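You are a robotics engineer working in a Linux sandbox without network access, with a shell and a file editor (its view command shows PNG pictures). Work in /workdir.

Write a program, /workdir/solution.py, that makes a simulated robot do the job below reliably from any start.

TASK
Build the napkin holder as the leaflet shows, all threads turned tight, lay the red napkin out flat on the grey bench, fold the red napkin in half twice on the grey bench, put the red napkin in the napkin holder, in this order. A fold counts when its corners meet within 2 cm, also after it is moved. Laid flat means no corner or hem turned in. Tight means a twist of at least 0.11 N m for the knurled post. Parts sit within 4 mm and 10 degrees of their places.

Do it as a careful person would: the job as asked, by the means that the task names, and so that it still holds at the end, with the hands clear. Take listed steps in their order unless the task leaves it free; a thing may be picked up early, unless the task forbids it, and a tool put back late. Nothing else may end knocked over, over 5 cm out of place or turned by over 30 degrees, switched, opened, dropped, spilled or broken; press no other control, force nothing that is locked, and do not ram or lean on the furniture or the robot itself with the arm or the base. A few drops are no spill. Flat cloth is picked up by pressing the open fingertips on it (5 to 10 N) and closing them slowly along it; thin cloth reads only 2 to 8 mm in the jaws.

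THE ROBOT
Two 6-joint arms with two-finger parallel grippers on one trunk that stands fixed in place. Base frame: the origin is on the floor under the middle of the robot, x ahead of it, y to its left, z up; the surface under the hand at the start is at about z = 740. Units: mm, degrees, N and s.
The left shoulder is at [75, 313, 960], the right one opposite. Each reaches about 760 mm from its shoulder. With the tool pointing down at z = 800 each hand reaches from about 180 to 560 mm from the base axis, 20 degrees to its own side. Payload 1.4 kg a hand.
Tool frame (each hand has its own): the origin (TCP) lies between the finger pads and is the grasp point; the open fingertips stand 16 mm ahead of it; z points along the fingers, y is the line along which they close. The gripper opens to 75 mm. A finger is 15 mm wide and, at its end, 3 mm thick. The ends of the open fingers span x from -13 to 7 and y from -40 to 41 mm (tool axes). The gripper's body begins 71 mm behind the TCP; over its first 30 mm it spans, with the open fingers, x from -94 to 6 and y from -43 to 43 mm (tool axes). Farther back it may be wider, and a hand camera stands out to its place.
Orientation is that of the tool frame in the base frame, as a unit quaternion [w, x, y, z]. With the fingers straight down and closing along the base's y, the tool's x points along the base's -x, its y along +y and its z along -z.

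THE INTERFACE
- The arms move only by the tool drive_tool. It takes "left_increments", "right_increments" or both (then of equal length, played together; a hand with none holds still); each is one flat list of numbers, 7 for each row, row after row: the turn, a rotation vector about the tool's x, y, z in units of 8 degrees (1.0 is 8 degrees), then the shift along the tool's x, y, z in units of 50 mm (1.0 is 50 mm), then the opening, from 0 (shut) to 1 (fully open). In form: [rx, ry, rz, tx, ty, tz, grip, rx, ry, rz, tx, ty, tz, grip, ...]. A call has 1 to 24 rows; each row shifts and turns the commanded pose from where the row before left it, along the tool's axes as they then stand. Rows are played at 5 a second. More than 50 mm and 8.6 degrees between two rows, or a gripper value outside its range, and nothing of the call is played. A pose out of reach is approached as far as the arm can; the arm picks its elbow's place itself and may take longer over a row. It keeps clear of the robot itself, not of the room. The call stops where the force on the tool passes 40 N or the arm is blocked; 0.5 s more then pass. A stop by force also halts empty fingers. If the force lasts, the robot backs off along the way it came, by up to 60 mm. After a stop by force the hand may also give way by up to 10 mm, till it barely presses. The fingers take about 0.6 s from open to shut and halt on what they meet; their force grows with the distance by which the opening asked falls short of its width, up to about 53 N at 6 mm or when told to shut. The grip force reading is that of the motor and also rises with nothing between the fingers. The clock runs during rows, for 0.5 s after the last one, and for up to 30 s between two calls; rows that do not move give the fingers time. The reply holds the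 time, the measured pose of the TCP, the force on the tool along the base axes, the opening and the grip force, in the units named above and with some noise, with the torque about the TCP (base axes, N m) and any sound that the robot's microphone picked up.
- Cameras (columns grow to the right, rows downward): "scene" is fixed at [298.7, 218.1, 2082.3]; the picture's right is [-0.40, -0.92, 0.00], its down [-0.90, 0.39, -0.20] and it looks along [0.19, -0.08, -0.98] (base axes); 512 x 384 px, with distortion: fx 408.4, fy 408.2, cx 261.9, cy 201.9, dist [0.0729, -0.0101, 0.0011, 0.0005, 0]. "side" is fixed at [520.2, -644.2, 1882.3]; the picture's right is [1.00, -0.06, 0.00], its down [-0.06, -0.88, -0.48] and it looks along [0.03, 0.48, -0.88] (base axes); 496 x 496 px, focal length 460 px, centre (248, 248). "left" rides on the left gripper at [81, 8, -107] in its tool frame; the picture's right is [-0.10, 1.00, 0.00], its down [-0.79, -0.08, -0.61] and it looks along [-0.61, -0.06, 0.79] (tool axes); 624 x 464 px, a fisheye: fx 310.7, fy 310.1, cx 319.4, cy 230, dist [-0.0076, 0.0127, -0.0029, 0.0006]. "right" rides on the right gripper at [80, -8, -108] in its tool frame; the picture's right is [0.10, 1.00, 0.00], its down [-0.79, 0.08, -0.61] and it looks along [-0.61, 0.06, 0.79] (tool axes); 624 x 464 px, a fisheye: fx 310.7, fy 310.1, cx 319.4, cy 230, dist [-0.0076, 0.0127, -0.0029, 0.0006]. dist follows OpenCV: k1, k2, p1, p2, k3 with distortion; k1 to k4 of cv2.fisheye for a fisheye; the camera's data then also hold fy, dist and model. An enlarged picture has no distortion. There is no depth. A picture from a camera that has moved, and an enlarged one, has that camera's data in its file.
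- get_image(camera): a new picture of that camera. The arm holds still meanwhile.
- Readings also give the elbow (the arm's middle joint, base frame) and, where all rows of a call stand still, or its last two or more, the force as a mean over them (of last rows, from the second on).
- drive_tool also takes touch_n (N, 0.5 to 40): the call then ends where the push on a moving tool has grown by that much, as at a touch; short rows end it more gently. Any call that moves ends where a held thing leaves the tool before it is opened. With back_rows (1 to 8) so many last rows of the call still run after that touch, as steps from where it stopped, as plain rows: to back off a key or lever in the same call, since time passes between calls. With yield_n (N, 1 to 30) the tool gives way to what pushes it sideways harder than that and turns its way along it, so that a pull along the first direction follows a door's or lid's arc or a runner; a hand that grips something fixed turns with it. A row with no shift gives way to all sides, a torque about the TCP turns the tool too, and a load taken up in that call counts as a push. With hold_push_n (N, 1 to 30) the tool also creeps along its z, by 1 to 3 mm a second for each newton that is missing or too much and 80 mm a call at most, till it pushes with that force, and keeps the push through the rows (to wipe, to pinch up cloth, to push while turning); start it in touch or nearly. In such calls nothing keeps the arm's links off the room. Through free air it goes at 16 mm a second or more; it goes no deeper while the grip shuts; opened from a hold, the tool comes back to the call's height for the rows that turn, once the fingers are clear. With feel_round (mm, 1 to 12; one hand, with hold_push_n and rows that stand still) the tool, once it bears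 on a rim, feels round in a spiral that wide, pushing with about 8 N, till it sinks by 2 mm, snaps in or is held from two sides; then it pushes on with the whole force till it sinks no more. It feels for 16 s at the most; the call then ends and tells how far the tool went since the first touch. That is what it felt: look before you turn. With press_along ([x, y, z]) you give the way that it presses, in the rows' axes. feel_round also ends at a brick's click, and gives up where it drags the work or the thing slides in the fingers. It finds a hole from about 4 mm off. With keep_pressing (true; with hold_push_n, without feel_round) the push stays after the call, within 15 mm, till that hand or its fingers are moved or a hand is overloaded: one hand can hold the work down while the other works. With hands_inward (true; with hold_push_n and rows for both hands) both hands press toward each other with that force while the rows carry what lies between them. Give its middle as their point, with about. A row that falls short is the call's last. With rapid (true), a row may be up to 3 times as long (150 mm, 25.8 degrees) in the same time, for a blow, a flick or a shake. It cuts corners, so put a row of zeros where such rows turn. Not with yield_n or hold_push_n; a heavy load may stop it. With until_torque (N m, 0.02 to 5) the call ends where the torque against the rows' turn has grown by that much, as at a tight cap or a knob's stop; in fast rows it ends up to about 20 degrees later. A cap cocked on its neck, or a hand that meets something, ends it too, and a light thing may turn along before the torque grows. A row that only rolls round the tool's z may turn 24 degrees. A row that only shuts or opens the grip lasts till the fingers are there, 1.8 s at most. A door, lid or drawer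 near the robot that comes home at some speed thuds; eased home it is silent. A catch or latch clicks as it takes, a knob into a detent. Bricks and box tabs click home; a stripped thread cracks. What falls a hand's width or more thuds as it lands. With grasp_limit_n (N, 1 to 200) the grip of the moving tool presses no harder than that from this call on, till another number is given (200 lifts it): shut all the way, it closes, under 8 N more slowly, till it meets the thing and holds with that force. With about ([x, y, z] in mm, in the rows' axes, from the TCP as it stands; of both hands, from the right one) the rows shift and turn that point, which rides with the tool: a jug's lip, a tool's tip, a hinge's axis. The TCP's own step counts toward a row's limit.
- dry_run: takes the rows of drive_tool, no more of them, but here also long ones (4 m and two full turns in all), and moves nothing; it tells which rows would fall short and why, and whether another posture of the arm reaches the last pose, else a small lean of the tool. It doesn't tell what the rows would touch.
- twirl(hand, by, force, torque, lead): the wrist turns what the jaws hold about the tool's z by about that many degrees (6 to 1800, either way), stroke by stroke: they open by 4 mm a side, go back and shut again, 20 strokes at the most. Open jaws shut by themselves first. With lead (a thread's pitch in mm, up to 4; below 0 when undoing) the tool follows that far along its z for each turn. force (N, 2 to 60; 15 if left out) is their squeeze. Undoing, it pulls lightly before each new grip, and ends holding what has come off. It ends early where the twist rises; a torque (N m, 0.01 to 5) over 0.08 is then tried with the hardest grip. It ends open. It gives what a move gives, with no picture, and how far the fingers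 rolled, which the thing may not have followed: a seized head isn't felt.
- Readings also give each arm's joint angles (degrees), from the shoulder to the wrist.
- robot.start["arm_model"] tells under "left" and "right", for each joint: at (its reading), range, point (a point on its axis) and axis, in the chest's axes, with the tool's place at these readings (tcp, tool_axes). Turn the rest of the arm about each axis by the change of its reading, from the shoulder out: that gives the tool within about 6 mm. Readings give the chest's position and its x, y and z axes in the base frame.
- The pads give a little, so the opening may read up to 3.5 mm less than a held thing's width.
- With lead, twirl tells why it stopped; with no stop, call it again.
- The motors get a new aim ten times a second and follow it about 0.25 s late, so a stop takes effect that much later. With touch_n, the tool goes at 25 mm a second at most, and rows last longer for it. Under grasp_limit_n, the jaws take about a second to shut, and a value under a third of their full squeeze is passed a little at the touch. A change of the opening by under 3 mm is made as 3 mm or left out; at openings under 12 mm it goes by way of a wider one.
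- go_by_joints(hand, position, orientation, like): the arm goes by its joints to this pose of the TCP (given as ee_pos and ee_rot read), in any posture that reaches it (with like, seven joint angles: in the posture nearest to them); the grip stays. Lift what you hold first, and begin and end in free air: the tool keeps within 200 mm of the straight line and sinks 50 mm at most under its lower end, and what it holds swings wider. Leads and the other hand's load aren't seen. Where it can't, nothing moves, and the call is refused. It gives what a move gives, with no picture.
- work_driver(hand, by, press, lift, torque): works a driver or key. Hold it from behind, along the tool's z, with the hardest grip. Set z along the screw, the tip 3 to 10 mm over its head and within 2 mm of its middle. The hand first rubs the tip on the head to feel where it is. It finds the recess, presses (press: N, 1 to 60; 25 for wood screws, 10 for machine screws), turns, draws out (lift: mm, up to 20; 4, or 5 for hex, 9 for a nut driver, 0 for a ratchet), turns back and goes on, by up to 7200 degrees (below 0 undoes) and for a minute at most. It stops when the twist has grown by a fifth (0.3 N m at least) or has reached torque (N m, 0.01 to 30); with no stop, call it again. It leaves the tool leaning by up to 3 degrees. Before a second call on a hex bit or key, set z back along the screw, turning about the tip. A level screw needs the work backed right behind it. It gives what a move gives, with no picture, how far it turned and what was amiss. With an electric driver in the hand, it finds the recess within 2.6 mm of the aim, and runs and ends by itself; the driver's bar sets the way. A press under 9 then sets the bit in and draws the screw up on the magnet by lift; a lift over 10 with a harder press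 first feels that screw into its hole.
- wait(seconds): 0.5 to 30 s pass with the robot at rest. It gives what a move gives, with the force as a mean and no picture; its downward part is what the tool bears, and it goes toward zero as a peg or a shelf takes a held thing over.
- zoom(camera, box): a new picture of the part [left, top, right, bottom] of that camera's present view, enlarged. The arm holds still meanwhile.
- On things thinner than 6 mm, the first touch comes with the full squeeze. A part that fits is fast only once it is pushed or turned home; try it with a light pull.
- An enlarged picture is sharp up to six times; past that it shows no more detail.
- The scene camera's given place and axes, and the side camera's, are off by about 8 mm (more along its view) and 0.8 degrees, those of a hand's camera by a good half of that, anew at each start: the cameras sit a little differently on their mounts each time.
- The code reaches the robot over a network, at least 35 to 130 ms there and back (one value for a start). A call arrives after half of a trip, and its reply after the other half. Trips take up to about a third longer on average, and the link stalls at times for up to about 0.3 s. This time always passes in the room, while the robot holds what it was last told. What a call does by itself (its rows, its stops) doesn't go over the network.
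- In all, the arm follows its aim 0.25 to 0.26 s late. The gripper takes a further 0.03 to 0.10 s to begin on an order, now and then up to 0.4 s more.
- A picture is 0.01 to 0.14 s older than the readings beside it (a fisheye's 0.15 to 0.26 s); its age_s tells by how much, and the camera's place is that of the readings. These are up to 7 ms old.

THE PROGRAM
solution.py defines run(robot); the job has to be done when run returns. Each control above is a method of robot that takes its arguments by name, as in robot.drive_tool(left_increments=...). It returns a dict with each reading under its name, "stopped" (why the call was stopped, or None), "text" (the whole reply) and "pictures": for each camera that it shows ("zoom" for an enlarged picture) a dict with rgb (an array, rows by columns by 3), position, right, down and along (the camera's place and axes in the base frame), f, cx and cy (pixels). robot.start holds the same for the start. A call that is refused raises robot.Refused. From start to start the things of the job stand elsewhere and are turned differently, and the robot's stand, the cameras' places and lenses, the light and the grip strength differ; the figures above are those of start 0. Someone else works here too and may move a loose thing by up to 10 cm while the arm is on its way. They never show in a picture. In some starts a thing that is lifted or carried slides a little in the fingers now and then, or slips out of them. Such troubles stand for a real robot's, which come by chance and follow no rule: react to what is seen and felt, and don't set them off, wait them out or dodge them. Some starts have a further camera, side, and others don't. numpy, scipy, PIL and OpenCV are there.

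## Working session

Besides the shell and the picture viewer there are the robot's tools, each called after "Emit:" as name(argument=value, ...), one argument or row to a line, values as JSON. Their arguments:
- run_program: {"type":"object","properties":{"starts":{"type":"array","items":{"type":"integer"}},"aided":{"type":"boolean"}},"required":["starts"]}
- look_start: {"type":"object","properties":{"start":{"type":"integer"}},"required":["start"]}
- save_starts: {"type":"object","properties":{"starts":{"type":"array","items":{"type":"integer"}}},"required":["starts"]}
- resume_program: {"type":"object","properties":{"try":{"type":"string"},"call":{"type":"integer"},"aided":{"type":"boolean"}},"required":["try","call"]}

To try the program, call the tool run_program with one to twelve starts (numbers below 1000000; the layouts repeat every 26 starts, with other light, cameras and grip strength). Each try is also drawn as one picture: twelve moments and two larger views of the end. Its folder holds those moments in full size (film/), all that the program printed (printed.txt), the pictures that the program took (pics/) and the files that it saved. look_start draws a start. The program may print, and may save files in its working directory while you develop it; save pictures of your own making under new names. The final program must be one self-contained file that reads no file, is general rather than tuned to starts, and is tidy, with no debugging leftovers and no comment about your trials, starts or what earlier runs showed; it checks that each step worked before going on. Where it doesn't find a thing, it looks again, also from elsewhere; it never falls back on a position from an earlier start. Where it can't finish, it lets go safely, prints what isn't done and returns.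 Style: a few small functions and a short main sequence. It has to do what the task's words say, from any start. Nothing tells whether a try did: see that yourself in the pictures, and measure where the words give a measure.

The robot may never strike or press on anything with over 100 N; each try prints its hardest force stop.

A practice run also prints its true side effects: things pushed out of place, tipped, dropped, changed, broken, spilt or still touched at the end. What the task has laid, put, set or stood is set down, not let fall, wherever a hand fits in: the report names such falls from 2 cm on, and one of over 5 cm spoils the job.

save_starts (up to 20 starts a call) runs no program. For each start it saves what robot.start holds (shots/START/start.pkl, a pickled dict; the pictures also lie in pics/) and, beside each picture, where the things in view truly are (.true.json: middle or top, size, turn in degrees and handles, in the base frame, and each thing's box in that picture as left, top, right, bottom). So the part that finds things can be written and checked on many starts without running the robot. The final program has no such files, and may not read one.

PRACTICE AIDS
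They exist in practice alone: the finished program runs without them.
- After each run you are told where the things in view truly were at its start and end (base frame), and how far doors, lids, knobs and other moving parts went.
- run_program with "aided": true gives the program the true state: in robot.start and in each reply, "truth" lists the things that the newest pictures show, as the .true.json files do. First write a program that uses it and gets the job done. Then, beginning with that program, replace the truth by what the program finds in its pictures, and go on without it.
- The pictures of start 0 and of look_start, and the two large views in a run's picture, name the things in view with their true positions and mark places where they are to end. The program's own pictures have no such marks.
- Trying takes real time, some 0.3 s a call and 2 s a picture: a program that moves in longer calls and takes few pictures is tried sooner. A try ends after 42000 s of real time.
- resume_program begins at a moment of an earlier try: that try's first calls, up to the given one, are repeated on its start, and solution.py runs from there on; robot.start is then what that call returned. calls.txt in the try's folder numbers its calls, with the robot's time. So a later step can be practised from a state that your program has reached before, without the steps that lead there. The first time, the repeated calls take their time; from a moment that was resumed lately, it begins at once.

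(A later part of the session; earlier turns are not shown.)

```bash
cd /workdir && cat src/h_handling.py
```

```text
# ---------------------------------------------------------------- carrying the napkin
# Pinches hold the ends of a ridge. A ridge's pose has y along the ridge and x toward the cloth that trails.

PINCH_OPENING, PRE_LIFT = 42.0, 32.0
PLEAT, JAM = 1.1, 4.5  # closer jaws hold no pleat, and wider ones have jammed on a pleat with a flat top
LEANS = np.arange(0, 101, 2.5)

# Where a ridge goes as the hanging cloth is pulled out: back and up from its last place, and the fingers' lean toward the cloth.
# It waits at the hang, goes through the swing at a stop per row, and slowly through the touchdown. Then the jaws open by `parting`.
# `rise` gives the shares of the way to the hang that are gone at half height, at full height, and later.
Pull = collections.namedtuple("Pull", "hang swing touchdown parting rise", defaults=[(0.2, 0.4, 0.7)])
HEM_PULL = Pull([(359, 355, 40), (359, 335, 40)], [(231, 297, 36), (124, 202, 25), (39, 91, 12)], [(-10, 44, 7), (-20, 29, 5), (-10, 10, 3), (0, 2, 0)], 55)
ROUGH_PULL = Pull([(352, 372, 0), (352, 352, 0)], [(241, 345, 0), (137, 280, -8), (59, 147, -16), (16, 52, -20)], [(0, 13, -20)], 55)
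FOLD_PULL = Pull([(245, 208, 22), (245, 188, 22)], [(165, 168, 22), (100, 100, 24), (58, 46, 27)], [(28, 17, 30), (0, 10, 30)], 18)
STOW_PULL = Pull([(168, 200, 20), (168, 165, 20)], [(106, 145, 20), (57, 88, 18), (26, 42, 16)], [(10, 17, 15), (0, 10, 15)], 18, (0.05, 0.15, 0.6))


def within_reach(hand, tools, most=14.0, slack=5.0):
    """The tool poses, leaning outward about the fingertips as far as the reach needs, by `most` from one to the next."""
    tips = tools[:, :3, 3] + tools[:, :3, :3] @ FINGERTIPS
    axes = unit(np.cross((tips - shoulder(hand.side)) * [1, 1, 0], Z))

    def leant(leans):
        turns = Rotation.from_rotvec((axes * leans[..., None]).reshape(-1, 3), degrees=True).as_matrix()
        out = np.tile(tools, (len(leans), 1, 1, 1))
        out[..., :3, :3] = turns.reshape(len(leans), -1, 3, 3) @ tools[:, :3, :3]
        out[..., :3, 3] = tips - out[..., :3, :3] @ FINGERTIPS
        return out

    room = hand.slack(leant(LEANS[:, None]))
    need = LEANS[np.argmax(room >= np.minimum(slack, room.max(0)), 0)]
    order = np.arange(len(need))
    return leant((need - most * np.abs(order[:, None] - order)).max(1)[None])[0], need


def hands_apart(rig, lefts, rights):
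    """The least gap between the two arms, over pairs of tool poses."""
    gaps = []
    for tools in zip(lefts, rights):
        a, b = (arm_balls(hand, tool, PINCH_OPENING) for hand, tool in zip(rig.hands, tools))
        gaps.append(ball_gap(a[a[:, 3] > 7], b[b[:, 3] > 7]))
    return min(gaps)


def sweep(rig, stops, step=30.0, **options):
    """Move hands together through poses, given as equally long lists."""
    paths = {hand: [] for hand in stops}
    last = {hand: hand.aim for hand in stops}
    for goals in zip(*stops.values()):
        count = max(len(hand.line(goal, step, last[hand])) for hand, goal in zip(stops, goals))
        for hand, goal in zip(stops, goals):
            paths[hand] += [(blend(last[hand], goal, (i + 1) / count), hand.opening) for i in range(count)]
            last[hand] = goal
    return rig.drive(paths, **options)


def bench_room(room, points, overhang=0.0):
    """How far points of the bench top are from its edges and from the things on it."""
    edges = (BENCH_SIZE / 2 + overhang - np.abs(carry(inv(room.bench), points)[..., :2])).min(-1)
    things = room.clutter + [Block(room.holder, (HOLDER_HALF, HOLDER_HALF, 99)), Block(room.board, (*BOARD_HALF, 99))]
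    return np.min([edges] + [block.distance(points) for block in things], 0)


def free_place(room, size, yaw, wanted, overhang=0.0):
    """A place for a rectangle of cloth, clear of other things and near a wanted point."""
    spots = carry(turn(Z, yaw), box(*(np.linspace(-s / 2, s / 2, 11) for s in size), (0,)))
    middles = box(np.arange(300, 620, 10), np.arange(-200, 240, 10), (CLOTH_Z,))
    margins = bench_room(room, middles[:, None] + spots, overhang).min(1)
    scores = np.minimum(margins, 18 + margins / 10) - norm((middles[:, :2] - wanted) * [0.15, 0.05])
    return flat_pose(*middles[scores.argmax(), :2], yaw, CLOTH_Z)


# `skew` is that of the cloth there, to the ridge. An exact pinch is aimed by the hand's camera, and an even one has to draw in both sides alike.
# A late one waits till the other hand has raised a ridge, since a lower layer that lies flat is not drawn in with the upper.
Pinch = collections.namedtuple("Pinch", "place closing cost skew exact even opening late press pace", defaults=(0.0, 0.0, True, False, PINCH_OPENING, False, 12.0, 5.0))


class Carry:
    """A way for the hands to take the napkin by a ridge and bring that through `stops`. `pinches` gives the choices for each of its ends."""

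    def __init__(self, room, pinches, inward, widest=0.0):
        self.room, self.grips, self.cost = room, {}, np.inf
        places = np.array([choices[0].place for choices in pinches])
        if len(places) == 2:
            inward = square_to(places[1] - places[0]) * np.sign(square_to(places[1] - places[0]) @ inward)
        self.start = flat_pose(*places.mean(0), heading(inward), CLOTH_Z)
        self.span = self.width = norm(places[-1] - places[0])
        self.widest = max(widest, self.span) * (len(places) - 1)
        self.pinches = {np.sign(square_to(inward) @ (choices[0].place - places.mean(0))): choices for choices in pinches}
        self.shifts = dict.fromkeys(room.rig.hands, 0.0)

    def tools(self, hand, sign, pinch, grip, span):
        righting = swivel(Z, -pinch.skew * np.clip(np.arange(len(self.stops) - 1) / 2, 0, 1))
        tools, leans = within_reach(hand, moved(self.stops[1:] @ shift(y=sign * span / 2) @ righting @ grip, self.shifts[hand]))
        return np.r_[[self.start @ shift(y=sign * self.span / 2) @ grip], tools], leans

    def ways(self, hand, sign, most=9):
        """The cheapest ways in which a hand can carry one end: (cost, tool poses, pinch, grip)."""
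        found = []
        options = [(pinch.cost + (lean / 13) ** 2, pinch, flat_pose(*pinch.place, heading(pinch.closing), CLOTH_Z) @ turn(X, lean) @ turn(Z, yaw) @ DOWN @ pose(-FINGERTIPS))
                   for pinch in self.pinches[sign] for lean in (0, 10, -10, 20, -20, 30, -30, 40, -40) for yaw in (90, -90)]
        crowding = [max(0, 280 - self.span) * max(0, 0.33 + sign * tool[:3, 2] @ self.start[:3, 1]) / 6 for _, _, tool in options]
        for (cost, pinch, tool), more in sorted(zip(options, crowding), key=lambda option: option[0][0] + option[1]):
            cost += more * abs(sign)
            if len(found) < most and hand.slack(tool) > 2.5:
                grip = inv(self.start @ shift(y=sign * self.span / 2)) @ tool
                tools, leans = (np.concatenate(part) for part in zip(*[self.tools(hand, sign, pinch, grip, span) for span in {self.span, self.widest}]))
                margin = hand.slack(tools).min()
                if margin > 1:
                    margin = min(margin, self.room.clearance(hand, moved(tools, 8 * Z), PINCH_OPENING, other=False).min())
                if margin > 1:
                    found.append((cost + leans.max() / 6 + leans[-1] / 4 + 2 * max(0, 5 - margin), tools, pinch, grip))
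        return found

    def plan(self, hand=None):
        """Choose the grips, for both hands or for the given one; the cost stays infinite where there are none."""
        hands = [hand] if hand else self.room.rig.hands
        signs = [0] if hand else [hand.side * np.sign(self.stops[:, 1, 1].sum()) for hand in hands]
        for ways in sorted(itertools.product(*map(self.ways, hands, signs)), key=lambda ways: sum(way[0] for way in ways)):
            cost = sum(way[0] for way in ways)
            if cost < self.cost and len(ways) == 2:
                gap = hands_apart(self.room.rig, ways[0][1], ways[1][1])
                cost += np.inf if gap < 6 else max(0, 20 - gap) / 3
            if cost < self.cost:
                self.cost, self.grips = cost, {hand: (sign, *way[2:]) for hand, sign, way in zip(hands, signs, ways)}
        return self

    def paths(self, first, last=None):
        return {hand: self.tools(hand, *grip, self.width)[0][first:last] for hand, grip in self.grips.items()}


class Drape(Carry):
    """Pinch the napkin, lift it till it hangs, and pull it out on the bench. As the jaws open, the trailing finger stands still."""

    def __init__(self, room, pinches, inward, end, pull, widest=0.0):
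        super().__init__(room, pinches, inward, widest)
        self.end, self.pull = end, pull
        back, height, lean = pull.hang[0]
        lift = [blend(self.start, end @ shift(back), share) @ shift(z=z) @ turn(Y, -share * lean)
                for share, z in zip((0, 0, *pull.rise, 1), (0, 50, 0.55 * height, *[height + 25] * 3))]
        lay = [end @ shift(x, 0, z) @ turn(Y, -lean) for x, z, lean in pull.hang + pull.swing + pull.touchdown]
        self.stops = np.array(lift + lay + [lay[-1] @ shift(-pull.parting / 2, 0, z) for z in (0, 50)])

    def held(self):
        return all(hand.width > PLEAT for hand in self.grips)

    def play(self, cloth):
        rig, landing = self.room.rig, 8 + len(self.pull.swing)
        self.shifts = pinch_up(self.room, cloth, {hand: (path[0], self.grips[hand][1]) for hand, path in self.paths(0, 1).items()})
        print("   lift", sweep(rig, self.paths(1, 6), 40), [hand.width for hand in self.grips])
        if self.widest > self.span and self.held():
            self.stretch()
        sweep(rig, self.paths(6, 7))
        rig.update(rig.robot.wait(seconds=1.0))
        watch_hang(self)
        sweep(rig, self.paths(7, 8), 15)
        print("   pull", rig.drive({hand: [(tool, 0) for tool in path] for hand, path in self.paths(8, landing).items()}, rapid=True))
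        print("   down", sweep(rig, self.paths(landing, -2), 14), [hand.width for hand in self.grips])
        watch_down(self)
        parting = self.pull.parting
        shares = np.linspace(0, 1, 2 + parting // 15)[1:]
        rig.drive({hand: [(blend(*path[:2], share), share * parting) for share in shares] + [(blend(*path[1:], share), parting) for share in (0, 0.4, 1)]
                   for hand, path in self.paths(-3).items()})

    def stretch(self):
        """Move the hands apart till the soft arms begin to lag, as the cloth between them comes taut."""
        left, right = self.room.rig.hands
        lags = [norm(at(left.aim) - at(right.aim)) - norm(at(left.pose) - at(right.pose))]
        while self.width < self.widest and self.held() and lags[-1] < min(lags) + 7:
            self.width = min(self.width + 12, self.widest)
            sweep(self.room.rig, self.paths(5, 6))
            lags.append(norm(at(left.aim) - at(right.aim)) - norm(at(left.pose) - at(right.pose)))
        self.width -= max(0, lags[-1] - min(lags) - 5)
        print("   stretch", round(self.span), round(self.width), np.round(lags), left.width, right.width)


class Slide(Carry):
    """Press a fingertip of each hand on the napkin, and turn and shift it on the bench."""

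    def __init__(self, room, start, end, spot):
        spots = carry(start, np.outer((1, -1), (*spot, 0)))[:, :2]
        super().__init__(room, [[Pinch(spot, way) for way in start[:2, :2].T] for spot in spots], start[:2, 0])
        self.stops = np.array([blend(self.start, end @ inv(start) @ self.start, share) for share in np.linspace(0, 1, 19)])

    def play(self, cloth):
        rig, paths = self.room.rig, self.paths(0)
        for hand, path in paths.items():
            travel(self.room, hand, moved(path[0], 45 * Z), 0)
        sweep(rig, {hand: [moved(path[0], 6 * Z)] for hand, path in paths.items()}, 20)
        rig.settle({hand: moved(path[0], 6 * Z) for hand, path in paths.items()}, 2.0, 1)
        steps = [(0, 3, 0), (0, 0, 0), (0, 0, 2), (0, 0, 4), *((i, 0, 6) for i in range(len(self.stops))), (-1, 0, 6)]
        rig.drive({hand: [(hand.pushing(moved(path[i], rise * Z), -force * Z, FINGERTIPS), 0) for i, rise, force in steps] for hand, path in paths.items()})
        sweep(rig, {hand: [moved(hand.pose, rise * Z) for rise in (0, 10, 50)] for hand in paths}, 20)


def watch_hang(drape):
    pass


def watch_down(drape):
    pass


def pinch_up(room, cloth, targets):
    """Pinch a pleat with each hand at its (tool pose, pinch); returns by how much the hands' own cameras corrected these."""
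    for hand, (tool, pinch) in targets.items():
        travel(room, hand, backed(tool, 45 + 25 * pinch.late), pinch.opening)
    shifts = take_pleats(room.rig, cloth, {hand: target for hand, target in targets.items() if not target[1].late})
    if len(shifts) == 1 < len(targets):
        sweep(room.rig, {hand: [moved(hand.aim, PRE_LIFT * Z)] for hand in shifts}, 15)
        shifts.update(take_pleats(room.rig, cloth, {hand: target for hand, target in targets.items() if target[1].late}))
    if len(shifts) < len(targets):
        let_go(room.rig, dict.fromkeys(targets, PINCH_OPENING), 60)
        raise Mishap("a pinch did not take")
    return shifts


def take_pleats(rig, cloth, targets):
    """Pinch, and pinch anew where the jaws are empty, jammed, or off the middle that they are to hold; returns the corrections of all hands, or of none."""
    shifts, drawn = {hand: np.zeros(3) for hand in targets}, dict.fromkeys(targets, 0.0)
    for tilt in (1.5, 3.0, 0.0, 1.5):
        tools = {hand: moved(tool @ pose(FINGERTIPS) @ turn(X, tilt * np.sign(tool[:2, 1] @ pinch.closing) * (not pinch.even)) @ pose(-FINGERTIPS), 4 * Z)
                 for hand, (tool, pinch) in targets.items()}
        sweep(rig, {hand: [moved(tool, shifts[hand])] for hand, tool in tools.items()}, 20)
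        rig.settle({hand: moved(tool, shifts[hand]) for hand, tool in tools.items()}, 2.0, 1)
        for hand, (tool, pinch) in targets.items():
            if pinch.late and not drawn[hand]:
                miss = off_middle(hand, cloth, pinch, 5)
                print("   before", hand.name, round(miss, 1))
                shifts[hand] = np.r_[pinch.closing, 0] * (carry(hand.pose - tool, FINGERTIPS)[:2] @ pinch.closing - miss)
            elif pinch.exact and not drawn[hand]:
                shifts[hand] = seen_shift(hand, cloth, pinch.place, shifts[hand])
        if any(hand.slack(moved(tool, shifts[hand])) < 0 for hand, tool in tools.items()):
            break
        rig.settle({hand: moved(tool, shifts[hand]) for hand, tool in tools.items()}, 1.3, 3)
        openings = {hand: hand.opening for hand in targets}
        press_and_close(rig, {hand: pinch for hand, (_, pinch) in targets.items()})
        print("   pinched", tilt, [(hand.name, hand.width) for hand in tools])
        for hand, (_, pinch) in list(targets.items()):
            miss = 0.0
            if pinch.even and hand.width > PLEAT:
                drawn[hand] += (openings[hand] - 14) / 2
                miss, openings[hand] = off_middle(hand, cloth, pinch, drawn[hand] + 5), 32
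                shifts[hand] = shifts[hand] - np.r_[miss * pinch.closing, 0]
                print("   after", hand.name, round(miss, 1))
            if hand.width > PLEAT and (not pinch.even or abs(miss) < 5.5 and hand.width < JAM):
                shifts[hand] = shifts[hand] + np.r_[miss * pinch.closing, 0]
                del targets[hand], openings[hand]
        if not targets:
            return shifts
        let_go(rig, openings, 6)
    return {}


def press_and_close(rig, pinches):
    """Press the open fingertips on the cloth and close them slowly, with a jiggle that keeps the joints from sticking."""
    rests = {hand: moved(hand.aim, -6 * Z) for hand in pinches}
    pressed = {hand: [hand.pushing(rest, -share * pinches[hand].press * Z, FINGERTIPS) for share in (0, 0.3, 0.6, 1, 1)] for hand, rest in rests.items()}
    widths = {hand: [*np.arange(hand.opening, 11, -pinch.pace)[1:], 0, 0] for hand, pinch in pinches.items()}
    rig.drive({hand: [(tool, hand.opening) for tool in tools] for hand, tools in pressed.items()})
    if rig.drive({hand: [(tools[-1] @ shift(0.6 * (i % 2)), width) for i, width in enumerate(widths[hand])] for hand, tools in pressed.items()}):
        rig.drive({hand: [(tools[-1], hand.width)] * 2 + [(tools[-1], 0)] * 3 for hand, tools in pressed.items()})
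    sweep(rig, {hand: [rest] for hand, rest in rests.items()}, 15)


def let_go(rig, openings, height):
    rig.drive({hand: [(backed(hand.aim, by), width) for by, width in ((6, hand.opening), (6, opening), (6, opening), (height, opening))]
               for hand, opening in openings.items()})
```

```bash
cd /workdir && cat src/i_napkin.py
```

```text
# ---------------------------------------------------------------- spreading and folding the napkin

HEM_INSET = 7.0 + PINCH_OPENING / 2  # from the held hem to the middle of a pinch
SIDE_INSET = 11.0
FOLD_KINDS = ((28, 70, True), (14, 52))


def tip_pinches(cloth, tip, inward, neat):
    """The ways to pinch at a tip of the outline, for a ridge that has the cloth on its inward side."""
    pinches = []
    if tip.true > 0.4:
        hem, side = sorted(tip.ways, key=lambda way: way @ inward)
        skew = wrap(heading(side) - heading(inward))
        pinches += [Pinch(tip.place + SIDE_INSET * hem + HEM_INSET * side, turn(Z, by)[:2, :2] @ side, abs(by) / 2, skew) for by in (0, 12, -12)]
    spots = tip.place + box(range(-50, 51, 3), range(-50, 51, 3), (0,))[:, :2]
    for by in () if neat else (0, 30, -30, 60, -60, 90):
        closing = turn(Z, by)[:2, :2] @ inward
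        depth = np.minimum(*(cloth.read(cloth.depth, spots + s * PINCH_OPENING / 2 * closing) for s in (1, -1)))
        misses = norm(spots - tip.place) + 50 * np.maximum(0, 10 - depth)
        pinches.append(Pinch(spots[misses.argmin()], closing, abs(by) / 8 + misses.min() / 4, exact=False))
    return sorted(pinches, key=lambda pinch: pinch.cost)


def holds(room, cloth):
    """Pairs of tips by which to lift the napkin, with their promise: true corners, a hem between them, and a wide span."""
    for a, b in itertools.combinations(cloth.tips, 2):
        span, along = norm(b.place - a.place), unit(b.place - a.place)
        inward = square_to(along) * np.sign((cloth.centre - a.place) @ square_to(along))
        beyond = ((a.place - cloth.outline) @ inward).max()
        hem = max(tip.true * (max(tip.ways @ way) > 0.97) for tip, way in ((a, along), (b, -along))) * (beyond < 20)
        if 150 < span < NAPKIN + 25:
            offsets = cloth.plan.points[..., :2] - a.place
            hem += max(0, cloth.squareness(np.abs(offsets @ inward - 30) < 40, along)) / 2
            yield 100 * (a.true + b.true) + 70 * hem + 0.4 * span - 0.7 * beyond - 0.3 * (a.angle + b.angle) + 10 * room.whims(()), a, b, inward


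def plan_spread(room, cloth, may_finish):
    """The most promising lift. Held by two true corners, the napkin is pulled toward the robot and should come to lie flat.
    Else it is pulled away, which leaves the corners that hung lowest near at hand."""
    yaw, depth = heading(room.bench[:, 0]), NAPKIN - HEM_INSET - PINCH_OPENING / 2
    toward = free_place(room, (NAPKIN, NAPKIN), yaw, (410, 20)) @ shift(NAPKIN / 2 - depth)
    away = free_place(room, (depth, NAPKIN + 50), yaw + 180, (440, 30)) @ shift(-depth / 2)
    best = (-np.inf, None)
    for promise, a, b, inward in sorted(holds(room, cloth), key=lambda hold: -hold[0])[:40]:
        for neat in (True, False)[not (may_finish and min(a.true, b.true) > 0.4 and inward[0] > 0):]:
            if promise + 100 * neat - 15 > best[0]:
                pinches = [tip_pinches(cloth, tip, inward, neat) for tip in (a, b)]
                way = (inward, toward, HEM_PULL) if neat else (-inward * np.sign(inward[0]), away, ROUGH_PULL)
                drape = Drape(room, pinches, *way, NAPKIN + 5).plan()
                print("   hold", a.place.round(), b.place.round(), round(a.true, 1), round(b.true, 1), round(promise), round(heading(inward)), neat, drape.cost)
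                best = max(best, (promise + 100 * neat - drape.cost, drape), key=lambda choice: choice[0])
    for tip in sorted(cloth.tips, key=lambda tip: tip.angle - 100 * tip.true + 10 * room.whims(())):
        for hand in room.rig.hands if best[1] is None else ():
            drape = Drape(room, [tip_pinches(cloth, tip, unit(cloth.centre - tip.place), False)], -X[:2], away, ROUGH_PULL).plan(hand)
            best = max(best, (-drape.cost, drape), key=lambda choice: choice[0])
    require(best[1], "no part of the napkin is within reach")
    return best[1]


def flat_corners(cloth):
    """The four corners, in turn, if the napkin lies flat with no corner or hem turned in."""
    corners = np.array([tip.place for tip in cloth.tips if tip.true > 0.3])
    if len(corners) == 4 and cloth.share > 0.95:
        hems = np.linspace(corners, np.roll(corners, 1, 0), 24)
        if norm(hems[-1] - hems[0]).min() > NAPKIN - 22 and norm(hems[..., None, :] - cloth.outline).min(-1).max() < 12:
            return corners
    return None


def middle_pinch(cloth, middle, inward, inset, opening=PINCH_OPENING, late=False, press=12.0, pace=5.0):
    """The pinch just inside an edge that is equally far from both its ends."""
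    along, steps = square_to(inward) * np.sign(square_to(inward)[0]), np.arange(-230, 231)
    covered = cloth.read(cloth.mask, strip(middle, along, steps, np.arange(15, 45, 3)[:, None] * inward)).mean(1)
    line = middle + along * (covered @ steps / covered.sum()) + np.arange(-15, 60)[:, None] * inward
    return Pinch(line[np.argmax(cloth.read(cloth.depth, line) >= inset)], along, exact=not late, even=True, opening=opening, late=late, press=press, pace=pace)


def fold_drape(room, pinches):
    """Lift the napkin by its middle line, so that the halves hang side by side, and pull them out together."""
    span = norm(pinches[0].place - pinches[1].place)
    middle = free_place(room, (NAPKIN / 2, span + 50), heading(room.bench[:, 0]), (390, 0))
    return Drape(room, [[pinch] for pinch in pinches], middle[:2, 0], middle @ shift(PINCH_OPENING / 2 - NAPKIN / 4), FOLD_PULL).plan()


def plan_fold(room, cloth, opened=None):
    """The first fold, or the second if `opened` is the direction in which the open edge lies."""
    (frame, size), second = cloth.rectangle(), opened is not None
    across = 0 if second else np.abs(frame[1, :2]).argmax()
    way = frame[:2, across] * (np.sign(frame[:2, across] @ opened) if second else 1)
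    kinds = FOLD_KINDS if second else [(SIDE_INSET,)] * 2
    return fold_drape(room, [middle_pinch(cloth, at(frame)[:2] + s * size[across] / 2 * way, -s * way, *kind) for s, kind in zip((1, -1), kinds)])


def plan_turn(room, cloth):
    """Turn the once folded napkin on the bench, so that both hands reach the middle of its long edges."""
    start = cloth.rectangle()[0]
    start = flat_pose(*at(start)[:2], heading(start[:, 0] * np.sign(start[0, 0])), CLOTH_Z)
    best = (np.inf, None)
    for by in (60, -60, 75, -75, 90, -90):
        end = free_place(room, (NAPKIN / 2, NAPKIN), heading(room.bench[:, 0]) + by, (400, 20), 45)
        fold = fold_drape(room, [Pinch(carry(end, (x, 0, 0))[:2], end[:2, 1]) for x in (NAPKIN / 4 - 28, 14 - NAPKIN / 4)])
        slide = Slide(room, start, end, (np.sign(by) * 55, 100)).plan()
        slide.opened = end[:2, 0]
        print("   turn", by, at(end), slide.cost, fold.cost)
        best = min(best, (slide.cost / 2 + fold.cost + 2 * room.whims(()), slide), key=lambda choice: choice[0])
    require(best[1], "the folded napkin cannot be turned")
    return best[1]


def edge_pinches(cloth, inward):
    """At both ends of the second fold, a pinch with one finger on the bench and one on the napkin, which makes the fold stand up between them."""
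    frame = cloth.rectangle()[0]
    inward = max([*frame[:2, :2].T, *-frame[:2, :2].T], key=lambda way: way @ inward)
    lines = [cloth.centre + aside * square_to(inward) - np.arange(140)[::-1, None] * inward for aside in (76, -76)]
    return [Pinch(line[np.argmax(cloth.read(cloth.depth, line) > 0)] + 17 * inward, -inward, opening=66) for line in lines]


def plan_stow(room, pinches):
    """Lift the folded napkin by its second fold, and pull it out in the holder."""
    ends = [room.holder @ turn(Z, yaw + by) @ shift(-58, 0, HOLDER_TOP + 2) for yaw in (0, 90, 180, 270) for by in (0, 12, -12)]
    best = (np.inf, None)
    for end in ends:
        if end[0, 0] > 0.5:
            drape = Drape(room, [[pinch] for pinch in pinches], -pinches[0].closing, end, STOW_PULL).plan()
            best = min(best, (drape.cost + abs(wrap(4 * heading(end[:, 0]) - 4 * heading(room.holder[:, 0]))) / 16, drape), key=lambda choice: choice[0])
    return best[1]
```

```bash
cd /workdir && cat src/g_cloth.py && cat tests/cloth_common.py && cat tests/fold4.py
```

```text
# ---------------------------------------------------------------- seeing the napkin

NAPKIN, CLOTH_Z = 375.0, BENCH_Z + 2
STRIPES, FIRST_STRIPE = 50.0, 38.5  # from stripe to stripe, and about how far the first is from a hem
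Tip = collections.namedtuple("Tip", "place ways angle true")  # a kink of the outline; `true` is near 1 at a flat corner of the napkin


def redness(logs):
    """High on the napkin, low on its stripes, and about nil on grey and on wood."""
    return logs @ np.float32([1.0, -1.7, 0.7])


def square_to(way):
    return np.array([-way[1], way[0]])


def strip(start, way, steps, aside):
    """Points at steps along a way, each in a row that reaches aside."""
    return start + steps[:, None, None] * way + aside


def stripe_wave(reds, steps):
    """The stripes of a strip as a complex wave, whose angle tells where they lie."""
    profile = reds.mean(1)
    return (profile.mean() - profile) @ np.exp(2j * np.pi * steps / STRIPES)


def wave_shift(wave):
    return np.angle(wave) * STRIPES / (2 * np.pi)


class Cloth:
    """The napkin as it lies in a plan of the bench."""

    def __init__(self, plan, grey):
        self.plan, cell = plan, plan.cell
        red = redness(plan.logs - grey)
        self.red = red = (red - np.median(red[plan.seen & (red < 0.2)])) * plan.seen
        strong = cv2.morphologyEx(np.uint8(red > 0.35), cv2.MORPH_OPEN, disc(3 / cell))
        mask = cv2.morphologyEx(strong, cv2.MORPH_CLOSE, disc(16 / cell)) | cv2.dilate(strong, disc(16 / cell)) & (red > 0.08)
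        mask = np.uint8(cv2.GaussianBlur(np.float32(mask), (0, 0), 2 / cell) > 0.7)
        contour = max(cv2.findContours(mask, cv2.RETR_EXTERNAL, cv2.CHAIN_APPROX_NONE)[0], key=cv2.contourArea, default=None)
        require(contour is not None and cv2.contourArea(contour) * cell ** 2 > 8000, "the napkin is not in sight")
        self.mask = cv2.drawContours(np.zeros_like(mask), [contour], 0, 1, -1)
        self.depth = cv2.distanceTransform(self.mask, cv2.DIST_L2, 5) * cell
        self.share = self.mask.sum() * (cell / NAPKIN) ** 2
        self.centre = plan.place(np.argwhere(self.mask).mean(0))
        line = ndimage.gaussian_filter1d(plan.place(contour[:, 0, ::-1]), 1.5, axis=0, mode="wrap")
        gone = np.r_[0, np.cumsum(norm(np.diff(line, axis=0)))]
        self.outline = np.stack([np.interp(np.arange(0, gone[-1]), gone, c) for c in line.T], -1)
        slope = sum(part * cv2.Sobel(cv2.GaussianBlur(red, (0, 0), 1.5 / cell), -1, *order) for part, order in ((1, (0, 1)), (1j, (1, 0))))
        self.weave = slope ** 4 / (np.abs(slope) ** 2 + 1e-6) * (self.depth > 5)

    def read(self, image, points):
        cells = self.plan.cells(points)[..., ::-1]
        return sample(np.float32(image), cells.reshape(len(cells), -1, 2)).reshape(cells.shape[:-1])

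    def squareness(self, where, way):
        """From -1 to 1, how well the stripes in a part of the plan run along and across a direction."""
        weave = self.weave[where]
        return (weave.sum() / complex(*unit(way)) ** 4).real / (np.abs(weave).sum() + 1e-3)

    def tips(self, arm=26):
        ahead, behind = (unit(np.roll(self.outline, s, 0) - self.outline) for s in (-arm, arm))
        angles = np.degrees(np.arccos(np.clip((ahead * behind).sum(1), -1, 1)))
        angles[self.read(self.mask, self.outline + 8 * unit(ahead + behind)) < 0.5] = 180
        return [self.tip(i, angles[i]) for i in np.flatnonzero((angles == ndimage.minimum_filter1d(angles, arm, mode="wrap")) & (angles < 155))]

    def tip(self, index, angle):
        sides = [np.take(self.outline, index + s * np.arange(8, 52), 0, mode="wrap") for s in (1, -1)]
        ways = np.array([unit(side[22:].mean(0) - side[:22].mean(0)) for side in sides])
        bent = max(np.ptp(side @ square_to(way)) for side, way in zip(sides, ways))
        place = sides[0].mean(0) + ways[0] * np.linalg.lstsq(np.c_[ways[0], -ways[1]], sides[1].mean(0) - sides[0].mean(0), rcond=None)[0][0]
        stripes = self.squareness(norm(self.plan.points[..., :2] - place) < 70, turn(Z, 45)[:2, :2] @ ways.sum(0))
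        steps = np.arange(12, 12 + STRIPES)
        tucks = [wave_shift(stripe_wave(self.read(self.red, strip(place, way, steps, steps[::4, None] * other)), steps - FIRST_STRIPE)) for way, other in (ways, ways[::-1])]
        flaws = np.array([abs(ways[0] @ ways[1]) / 0.35, bent / 7, norm(place - self.outline[index]) / 12, (1 - stripes) / 0.7, *np.divide(tucks, 9)])
        return Tip(place if flaws[2] < 0.7 else self.outline[index], ways, angle, float(np.exp(-(flaws ** 4).sum())))

    def rectangle(self):
        """The pose of the smallest rectangle round the napkin, with y along its longer sides, and its size."""
        middle, size, angle = cv2.minAreaRect(np.float32(self.outline))
        return flat_pose(*middle, angle + 90 * (size[0] > size[1])), np.sort(size)


def find_napkin(room):
    """Look at the napkin from above, with the hands out of the way."""
    park(room, *room.rig.hands)
    wide = room.rig.overview()
    outline = Cloth(bench_plan(room, wide, CLOTH_Z, 2.0), room.grey).outline
    low, high = outline.min(0) - 30, outline.max(0) + 30
    near = room.rig.zoom(wide, box(*zip(low, high), (CLOTH_Z,)))
    return Cloth(Plan(near, CLOTH_Z, low, high, 1.0), room.grey)


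def seen_shift(hand, cloth, place, guess, reach=18):
    """How far the hand's own camera finds the cloth round a place from where the plan has it."""
    view = hand.picture()
    plan = Plan(view, CLOTH_Z, place + guess[:2] - 64, place + guess[:2] + 64, 1.0)
    valid = plan.seen & ~shaded(plan, view, place_balls(hand.pose, hand_balls(hand.width)[:-8]))
    points = np.dstack(np.mgrid[:128 + 2 * reach, :128 + 2 * reach]) + plan.low - reach - guess[:2]
    scores = cv2.matchTemplate(cloth.read(cloth.red, points), cv2.GaussianBlur(redness(plan.logs), (0, 0), 1.5), cv2.TM_CCOEFF_NORMED, mask=np.uint8(valid))
    best = np.unravel_index(np.nan_to_num(scores).argmax(), scores.shape)
    print("   seen", hand.name, reach - np.array(best), scores[best], valid.mean())
    return guess + np.r_[reach - np.array(best), 0.0] * (scores[best] > 0.75)


def off_middle(hand, cloth, pinch, drawn):
    """By the stripes in the hand's picture, how far along its closing way the jaws stand from the cloth's point that is to be pinched.
    The cloth has been drawn in from each side by about `drawn`."""
    view, tip, steps = hand.picture(), carry(hand.pose, FINGERTIPS)[:2], 27 + hand.width / 2 + np.arange(STRIPES)
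    aside = np.arange(0, 16, 2)[:, None] * square_to(pinch.closing) * np.sign(square_to(pinch.closing) @ (cloth.centre - pinch.place))
    pulls = []
    for way in (pinch.closing, -pinch.closing):
        pixels = view.project(np.pad(strip(tip, way, steps, aside), [(0, 0), (0, 0), (0, 1)], constant_values=CLOTH_Z))
        seen = stripe_wave(redness(np.log(sample(view.rgb, pixels) + 20.0)), steps)
        planned = stripe_wave(cloth.read(cloth.red, strip(pinch.place, way, steps + drawn, aside)), steps)
        pulls.append(wave_shift(planned / seen))
    return (pulls[0] - pulls[1]) / 2
def loose_blocks(room):
    """dev: unassembled parts as obstacles, from the truth"""
    out = []
    for t in room.rig.robot.truth:
        if 'centre' in t and t['name'] in ('wire rail', 'name plate', 'knurled post'):
            half = {'wire rail': (5, 85, 72), 'name plate': (40, 5, 50), 'knurled post': (22, 22, 30)}[t['name']]
            out.append(Block(flat_pose(*(np.array(t['centre']) + room.off)[:2], t['yaw']), half))
    return out
def unbuilt(robot):
    room = surveyed(robot); park(room, *room.rig.hands); find_clutter(room); room.heap = []
    room.clutter += loose_blocks(room)
    return room
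_zoom = Rig.zoom
def _zoom2(s, *a, **k):
    s.last_zoom = _zoom(s, *a, **k); return s.last_zoom
Rig.zoom = _zoom2
def look(room, name):
    c = find_napkin(room); z = room.rig.last_zoom
    z.truth = things(room.rig, 'red napkin'); z.grey = room.grey; z.off = room.off; keep(z, name); c.view = z; c.name = name
    c.open = z.truth[0]['lies_open'] if z.truth else -1; c.tc = np.array(z.truth[0]['own_corners']) + room.off if z.truth else np.zeros((4, 3))
    checkpoint(room, name); clock(room, f'{name} open {c.open} share {c.share:.2f}')
    return c
def mark(c, d):
    p = [g[1].place for g in d.grips.values()]; c.view.marks = [(p[0], p[-1])] + [(g[1].place - 19 * g[1].closing, g[1].place + 19 * g[1].closing) for g in d.grips.values()]; keep(c.view, c.name)
    print('   plan', round(d.cost), [(h.name, at(t[0])[:2].round().tolist(), round(heading(t[0][:3, 0])), [round(float(np.degrees(np.arccos(-p[2, 2])))) for p in t[[0, 6, -1]]]) for h, t in {h: d.tools(h, *g, d.span)[0] for h, g in d.grips.items()}.items()], at(d.end).round())
def gaps(tc): return [round(float(norm(tc[a] - tc[b]))) for a, b in itertools.combinations(range(4), 2)]
def relink(room):
    for p in room.parts: p.kind = {'post': POST, 'rail': RAIL}.get(p.kind.name, PLATE); p.balls = p.kind.balls
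tag = ['']
def snap(room, name, cams):
    for cam in cams:
        if cam == 'side' and cam not in room.rig.robot.start['pictures'] and not getattr(room, 'side', True): continue
        try: v = room.rig.picture(cam) if cam == 'side' else getattr(room.rig, cam).picture()
        except Exception: continue
        v.truth = things(room.rig, 'red napkin'); v.off = room.off; v.hands = [(h.pose, h.width) for h in room.rig.hands]; keep(v, f'{tag[0]}_{name}_{cam}')
def offs(d, tc):
    """corners in the frame of the drape's end, rounded"""
    return carry(inv(d.end), tc).round().astype(int).tolist() if len(tc) else None
def tcs(room):
    t = things(room.rig, 'red napkin'); return np.array(t[0]['own_corners']) + room.off if t else np.zeros((0, 3))
def watch_hang(d):
    if tag[0][:1] in 'fs': snap(d.room, 'hang', ['side']); print('   hang', offs(d, tcs(d.room)))
def watch_down(d):
    if tag[0][:1] in 'fs': snap(d.room, 'down', ['side']); print('   down', offs(d, tcs(d.room)))
def pair_gaps(tc): return sorted(gaps(tc))
def folds(room, c, story):
    room.mishaps = 0; tag[0] = 'f1'
    d = plan_fold(room, c); mark(c, d); d.play(c)
    c = look(room, 'f1'); story.append(f'f1 {pair_gaps(c.tc)[:2]} {c.rectangle()[1].round()}'); print('   laid', offs(d, c.tc))
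    return fold2(room, c, story)
def fold2(room, c, story):
    s = plan_turn(room, c); s.play(c)
    c = look(room, 't'); story.append(f't {pair_gaps(c.tc)[:2]}'); tag[0] = 'f2'
    d = plan_fold(room, c, s.opened); mark(c, d); d.width -= 4; d.play(c)
    c = look(room, 'f2'); story.append(f'f2 {pair_gaps(c.tc)[-1]} {c.rectangle()[1].round()}'); print('   laid', offs(d, c.tc))
    return c
def stow_test(room, c, story, k, opened, into=None):
    tag[0] = f's{k}'; held = unit(c.tc.mean(0)[:2] - c.centre) * (1 if opened else -1)
    d = plan_stow(room, c, held, flat_pose(390, 0, 0, CLOTH_Z) if into is None else into); mark(c, d); d.play(c)
    c = look(room, f's{k}'); story.append(f'{"O" if opened else "C"} {pair_gaps(c.tc)[-1]} {c.rectangle()[1].round()}'); print('   laid', offs(d, c.tc))
    return c
def run_no(): return int(_os.getcwd().split('/')[-1].split('_')[0])
def pair_gaps(tc):
    return sorted(gaps(tc))
@guard
def run(robot):
    room = unbuilt(robot); story = []; neat = False
    try:
        for k in range(8):
            c = look(room, f'r{k}'); story.append(f'{c.open}')
            if flat_corners(c) is not None: story.append('FLAT'); break
            if k == 7: return
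            try:
                d = plan_spread(room, c, not neat or c.share > 0.8); mark(c, d); neat = d.pull is HEM_PULL
                story.append(('N' if neat else 'r') + str(len(d.grips))); d.play(c)
            except Mishap as e:
                print(e); story.append(f'[{str(e)[:22]}]'); room.mishaps += 1
        room.mishaps = 0
        d = plan_fold(room, c, False); mark(c, d); d.play(c)
        c = look(room, 'f1'); story.append(f'f1 {pair_gaps(c.tc)[:2]} {c.rectangle()[1].round()}')
        plan_turn(room, c).play(c)
        c = look(room, 't'); story.append(f't {pair_gaps(c.tc)[:2]} {c.rectangle()[1].round()}')
        d = plan_fold(room, c, True); mark(c, d); d.play(c)
        c = look(room, 'f2'); story.append(f'f2 {pair_gaps(c.tc)} {c.rectangle()[1].round()}')
    finally: say(' '.join(story))
```

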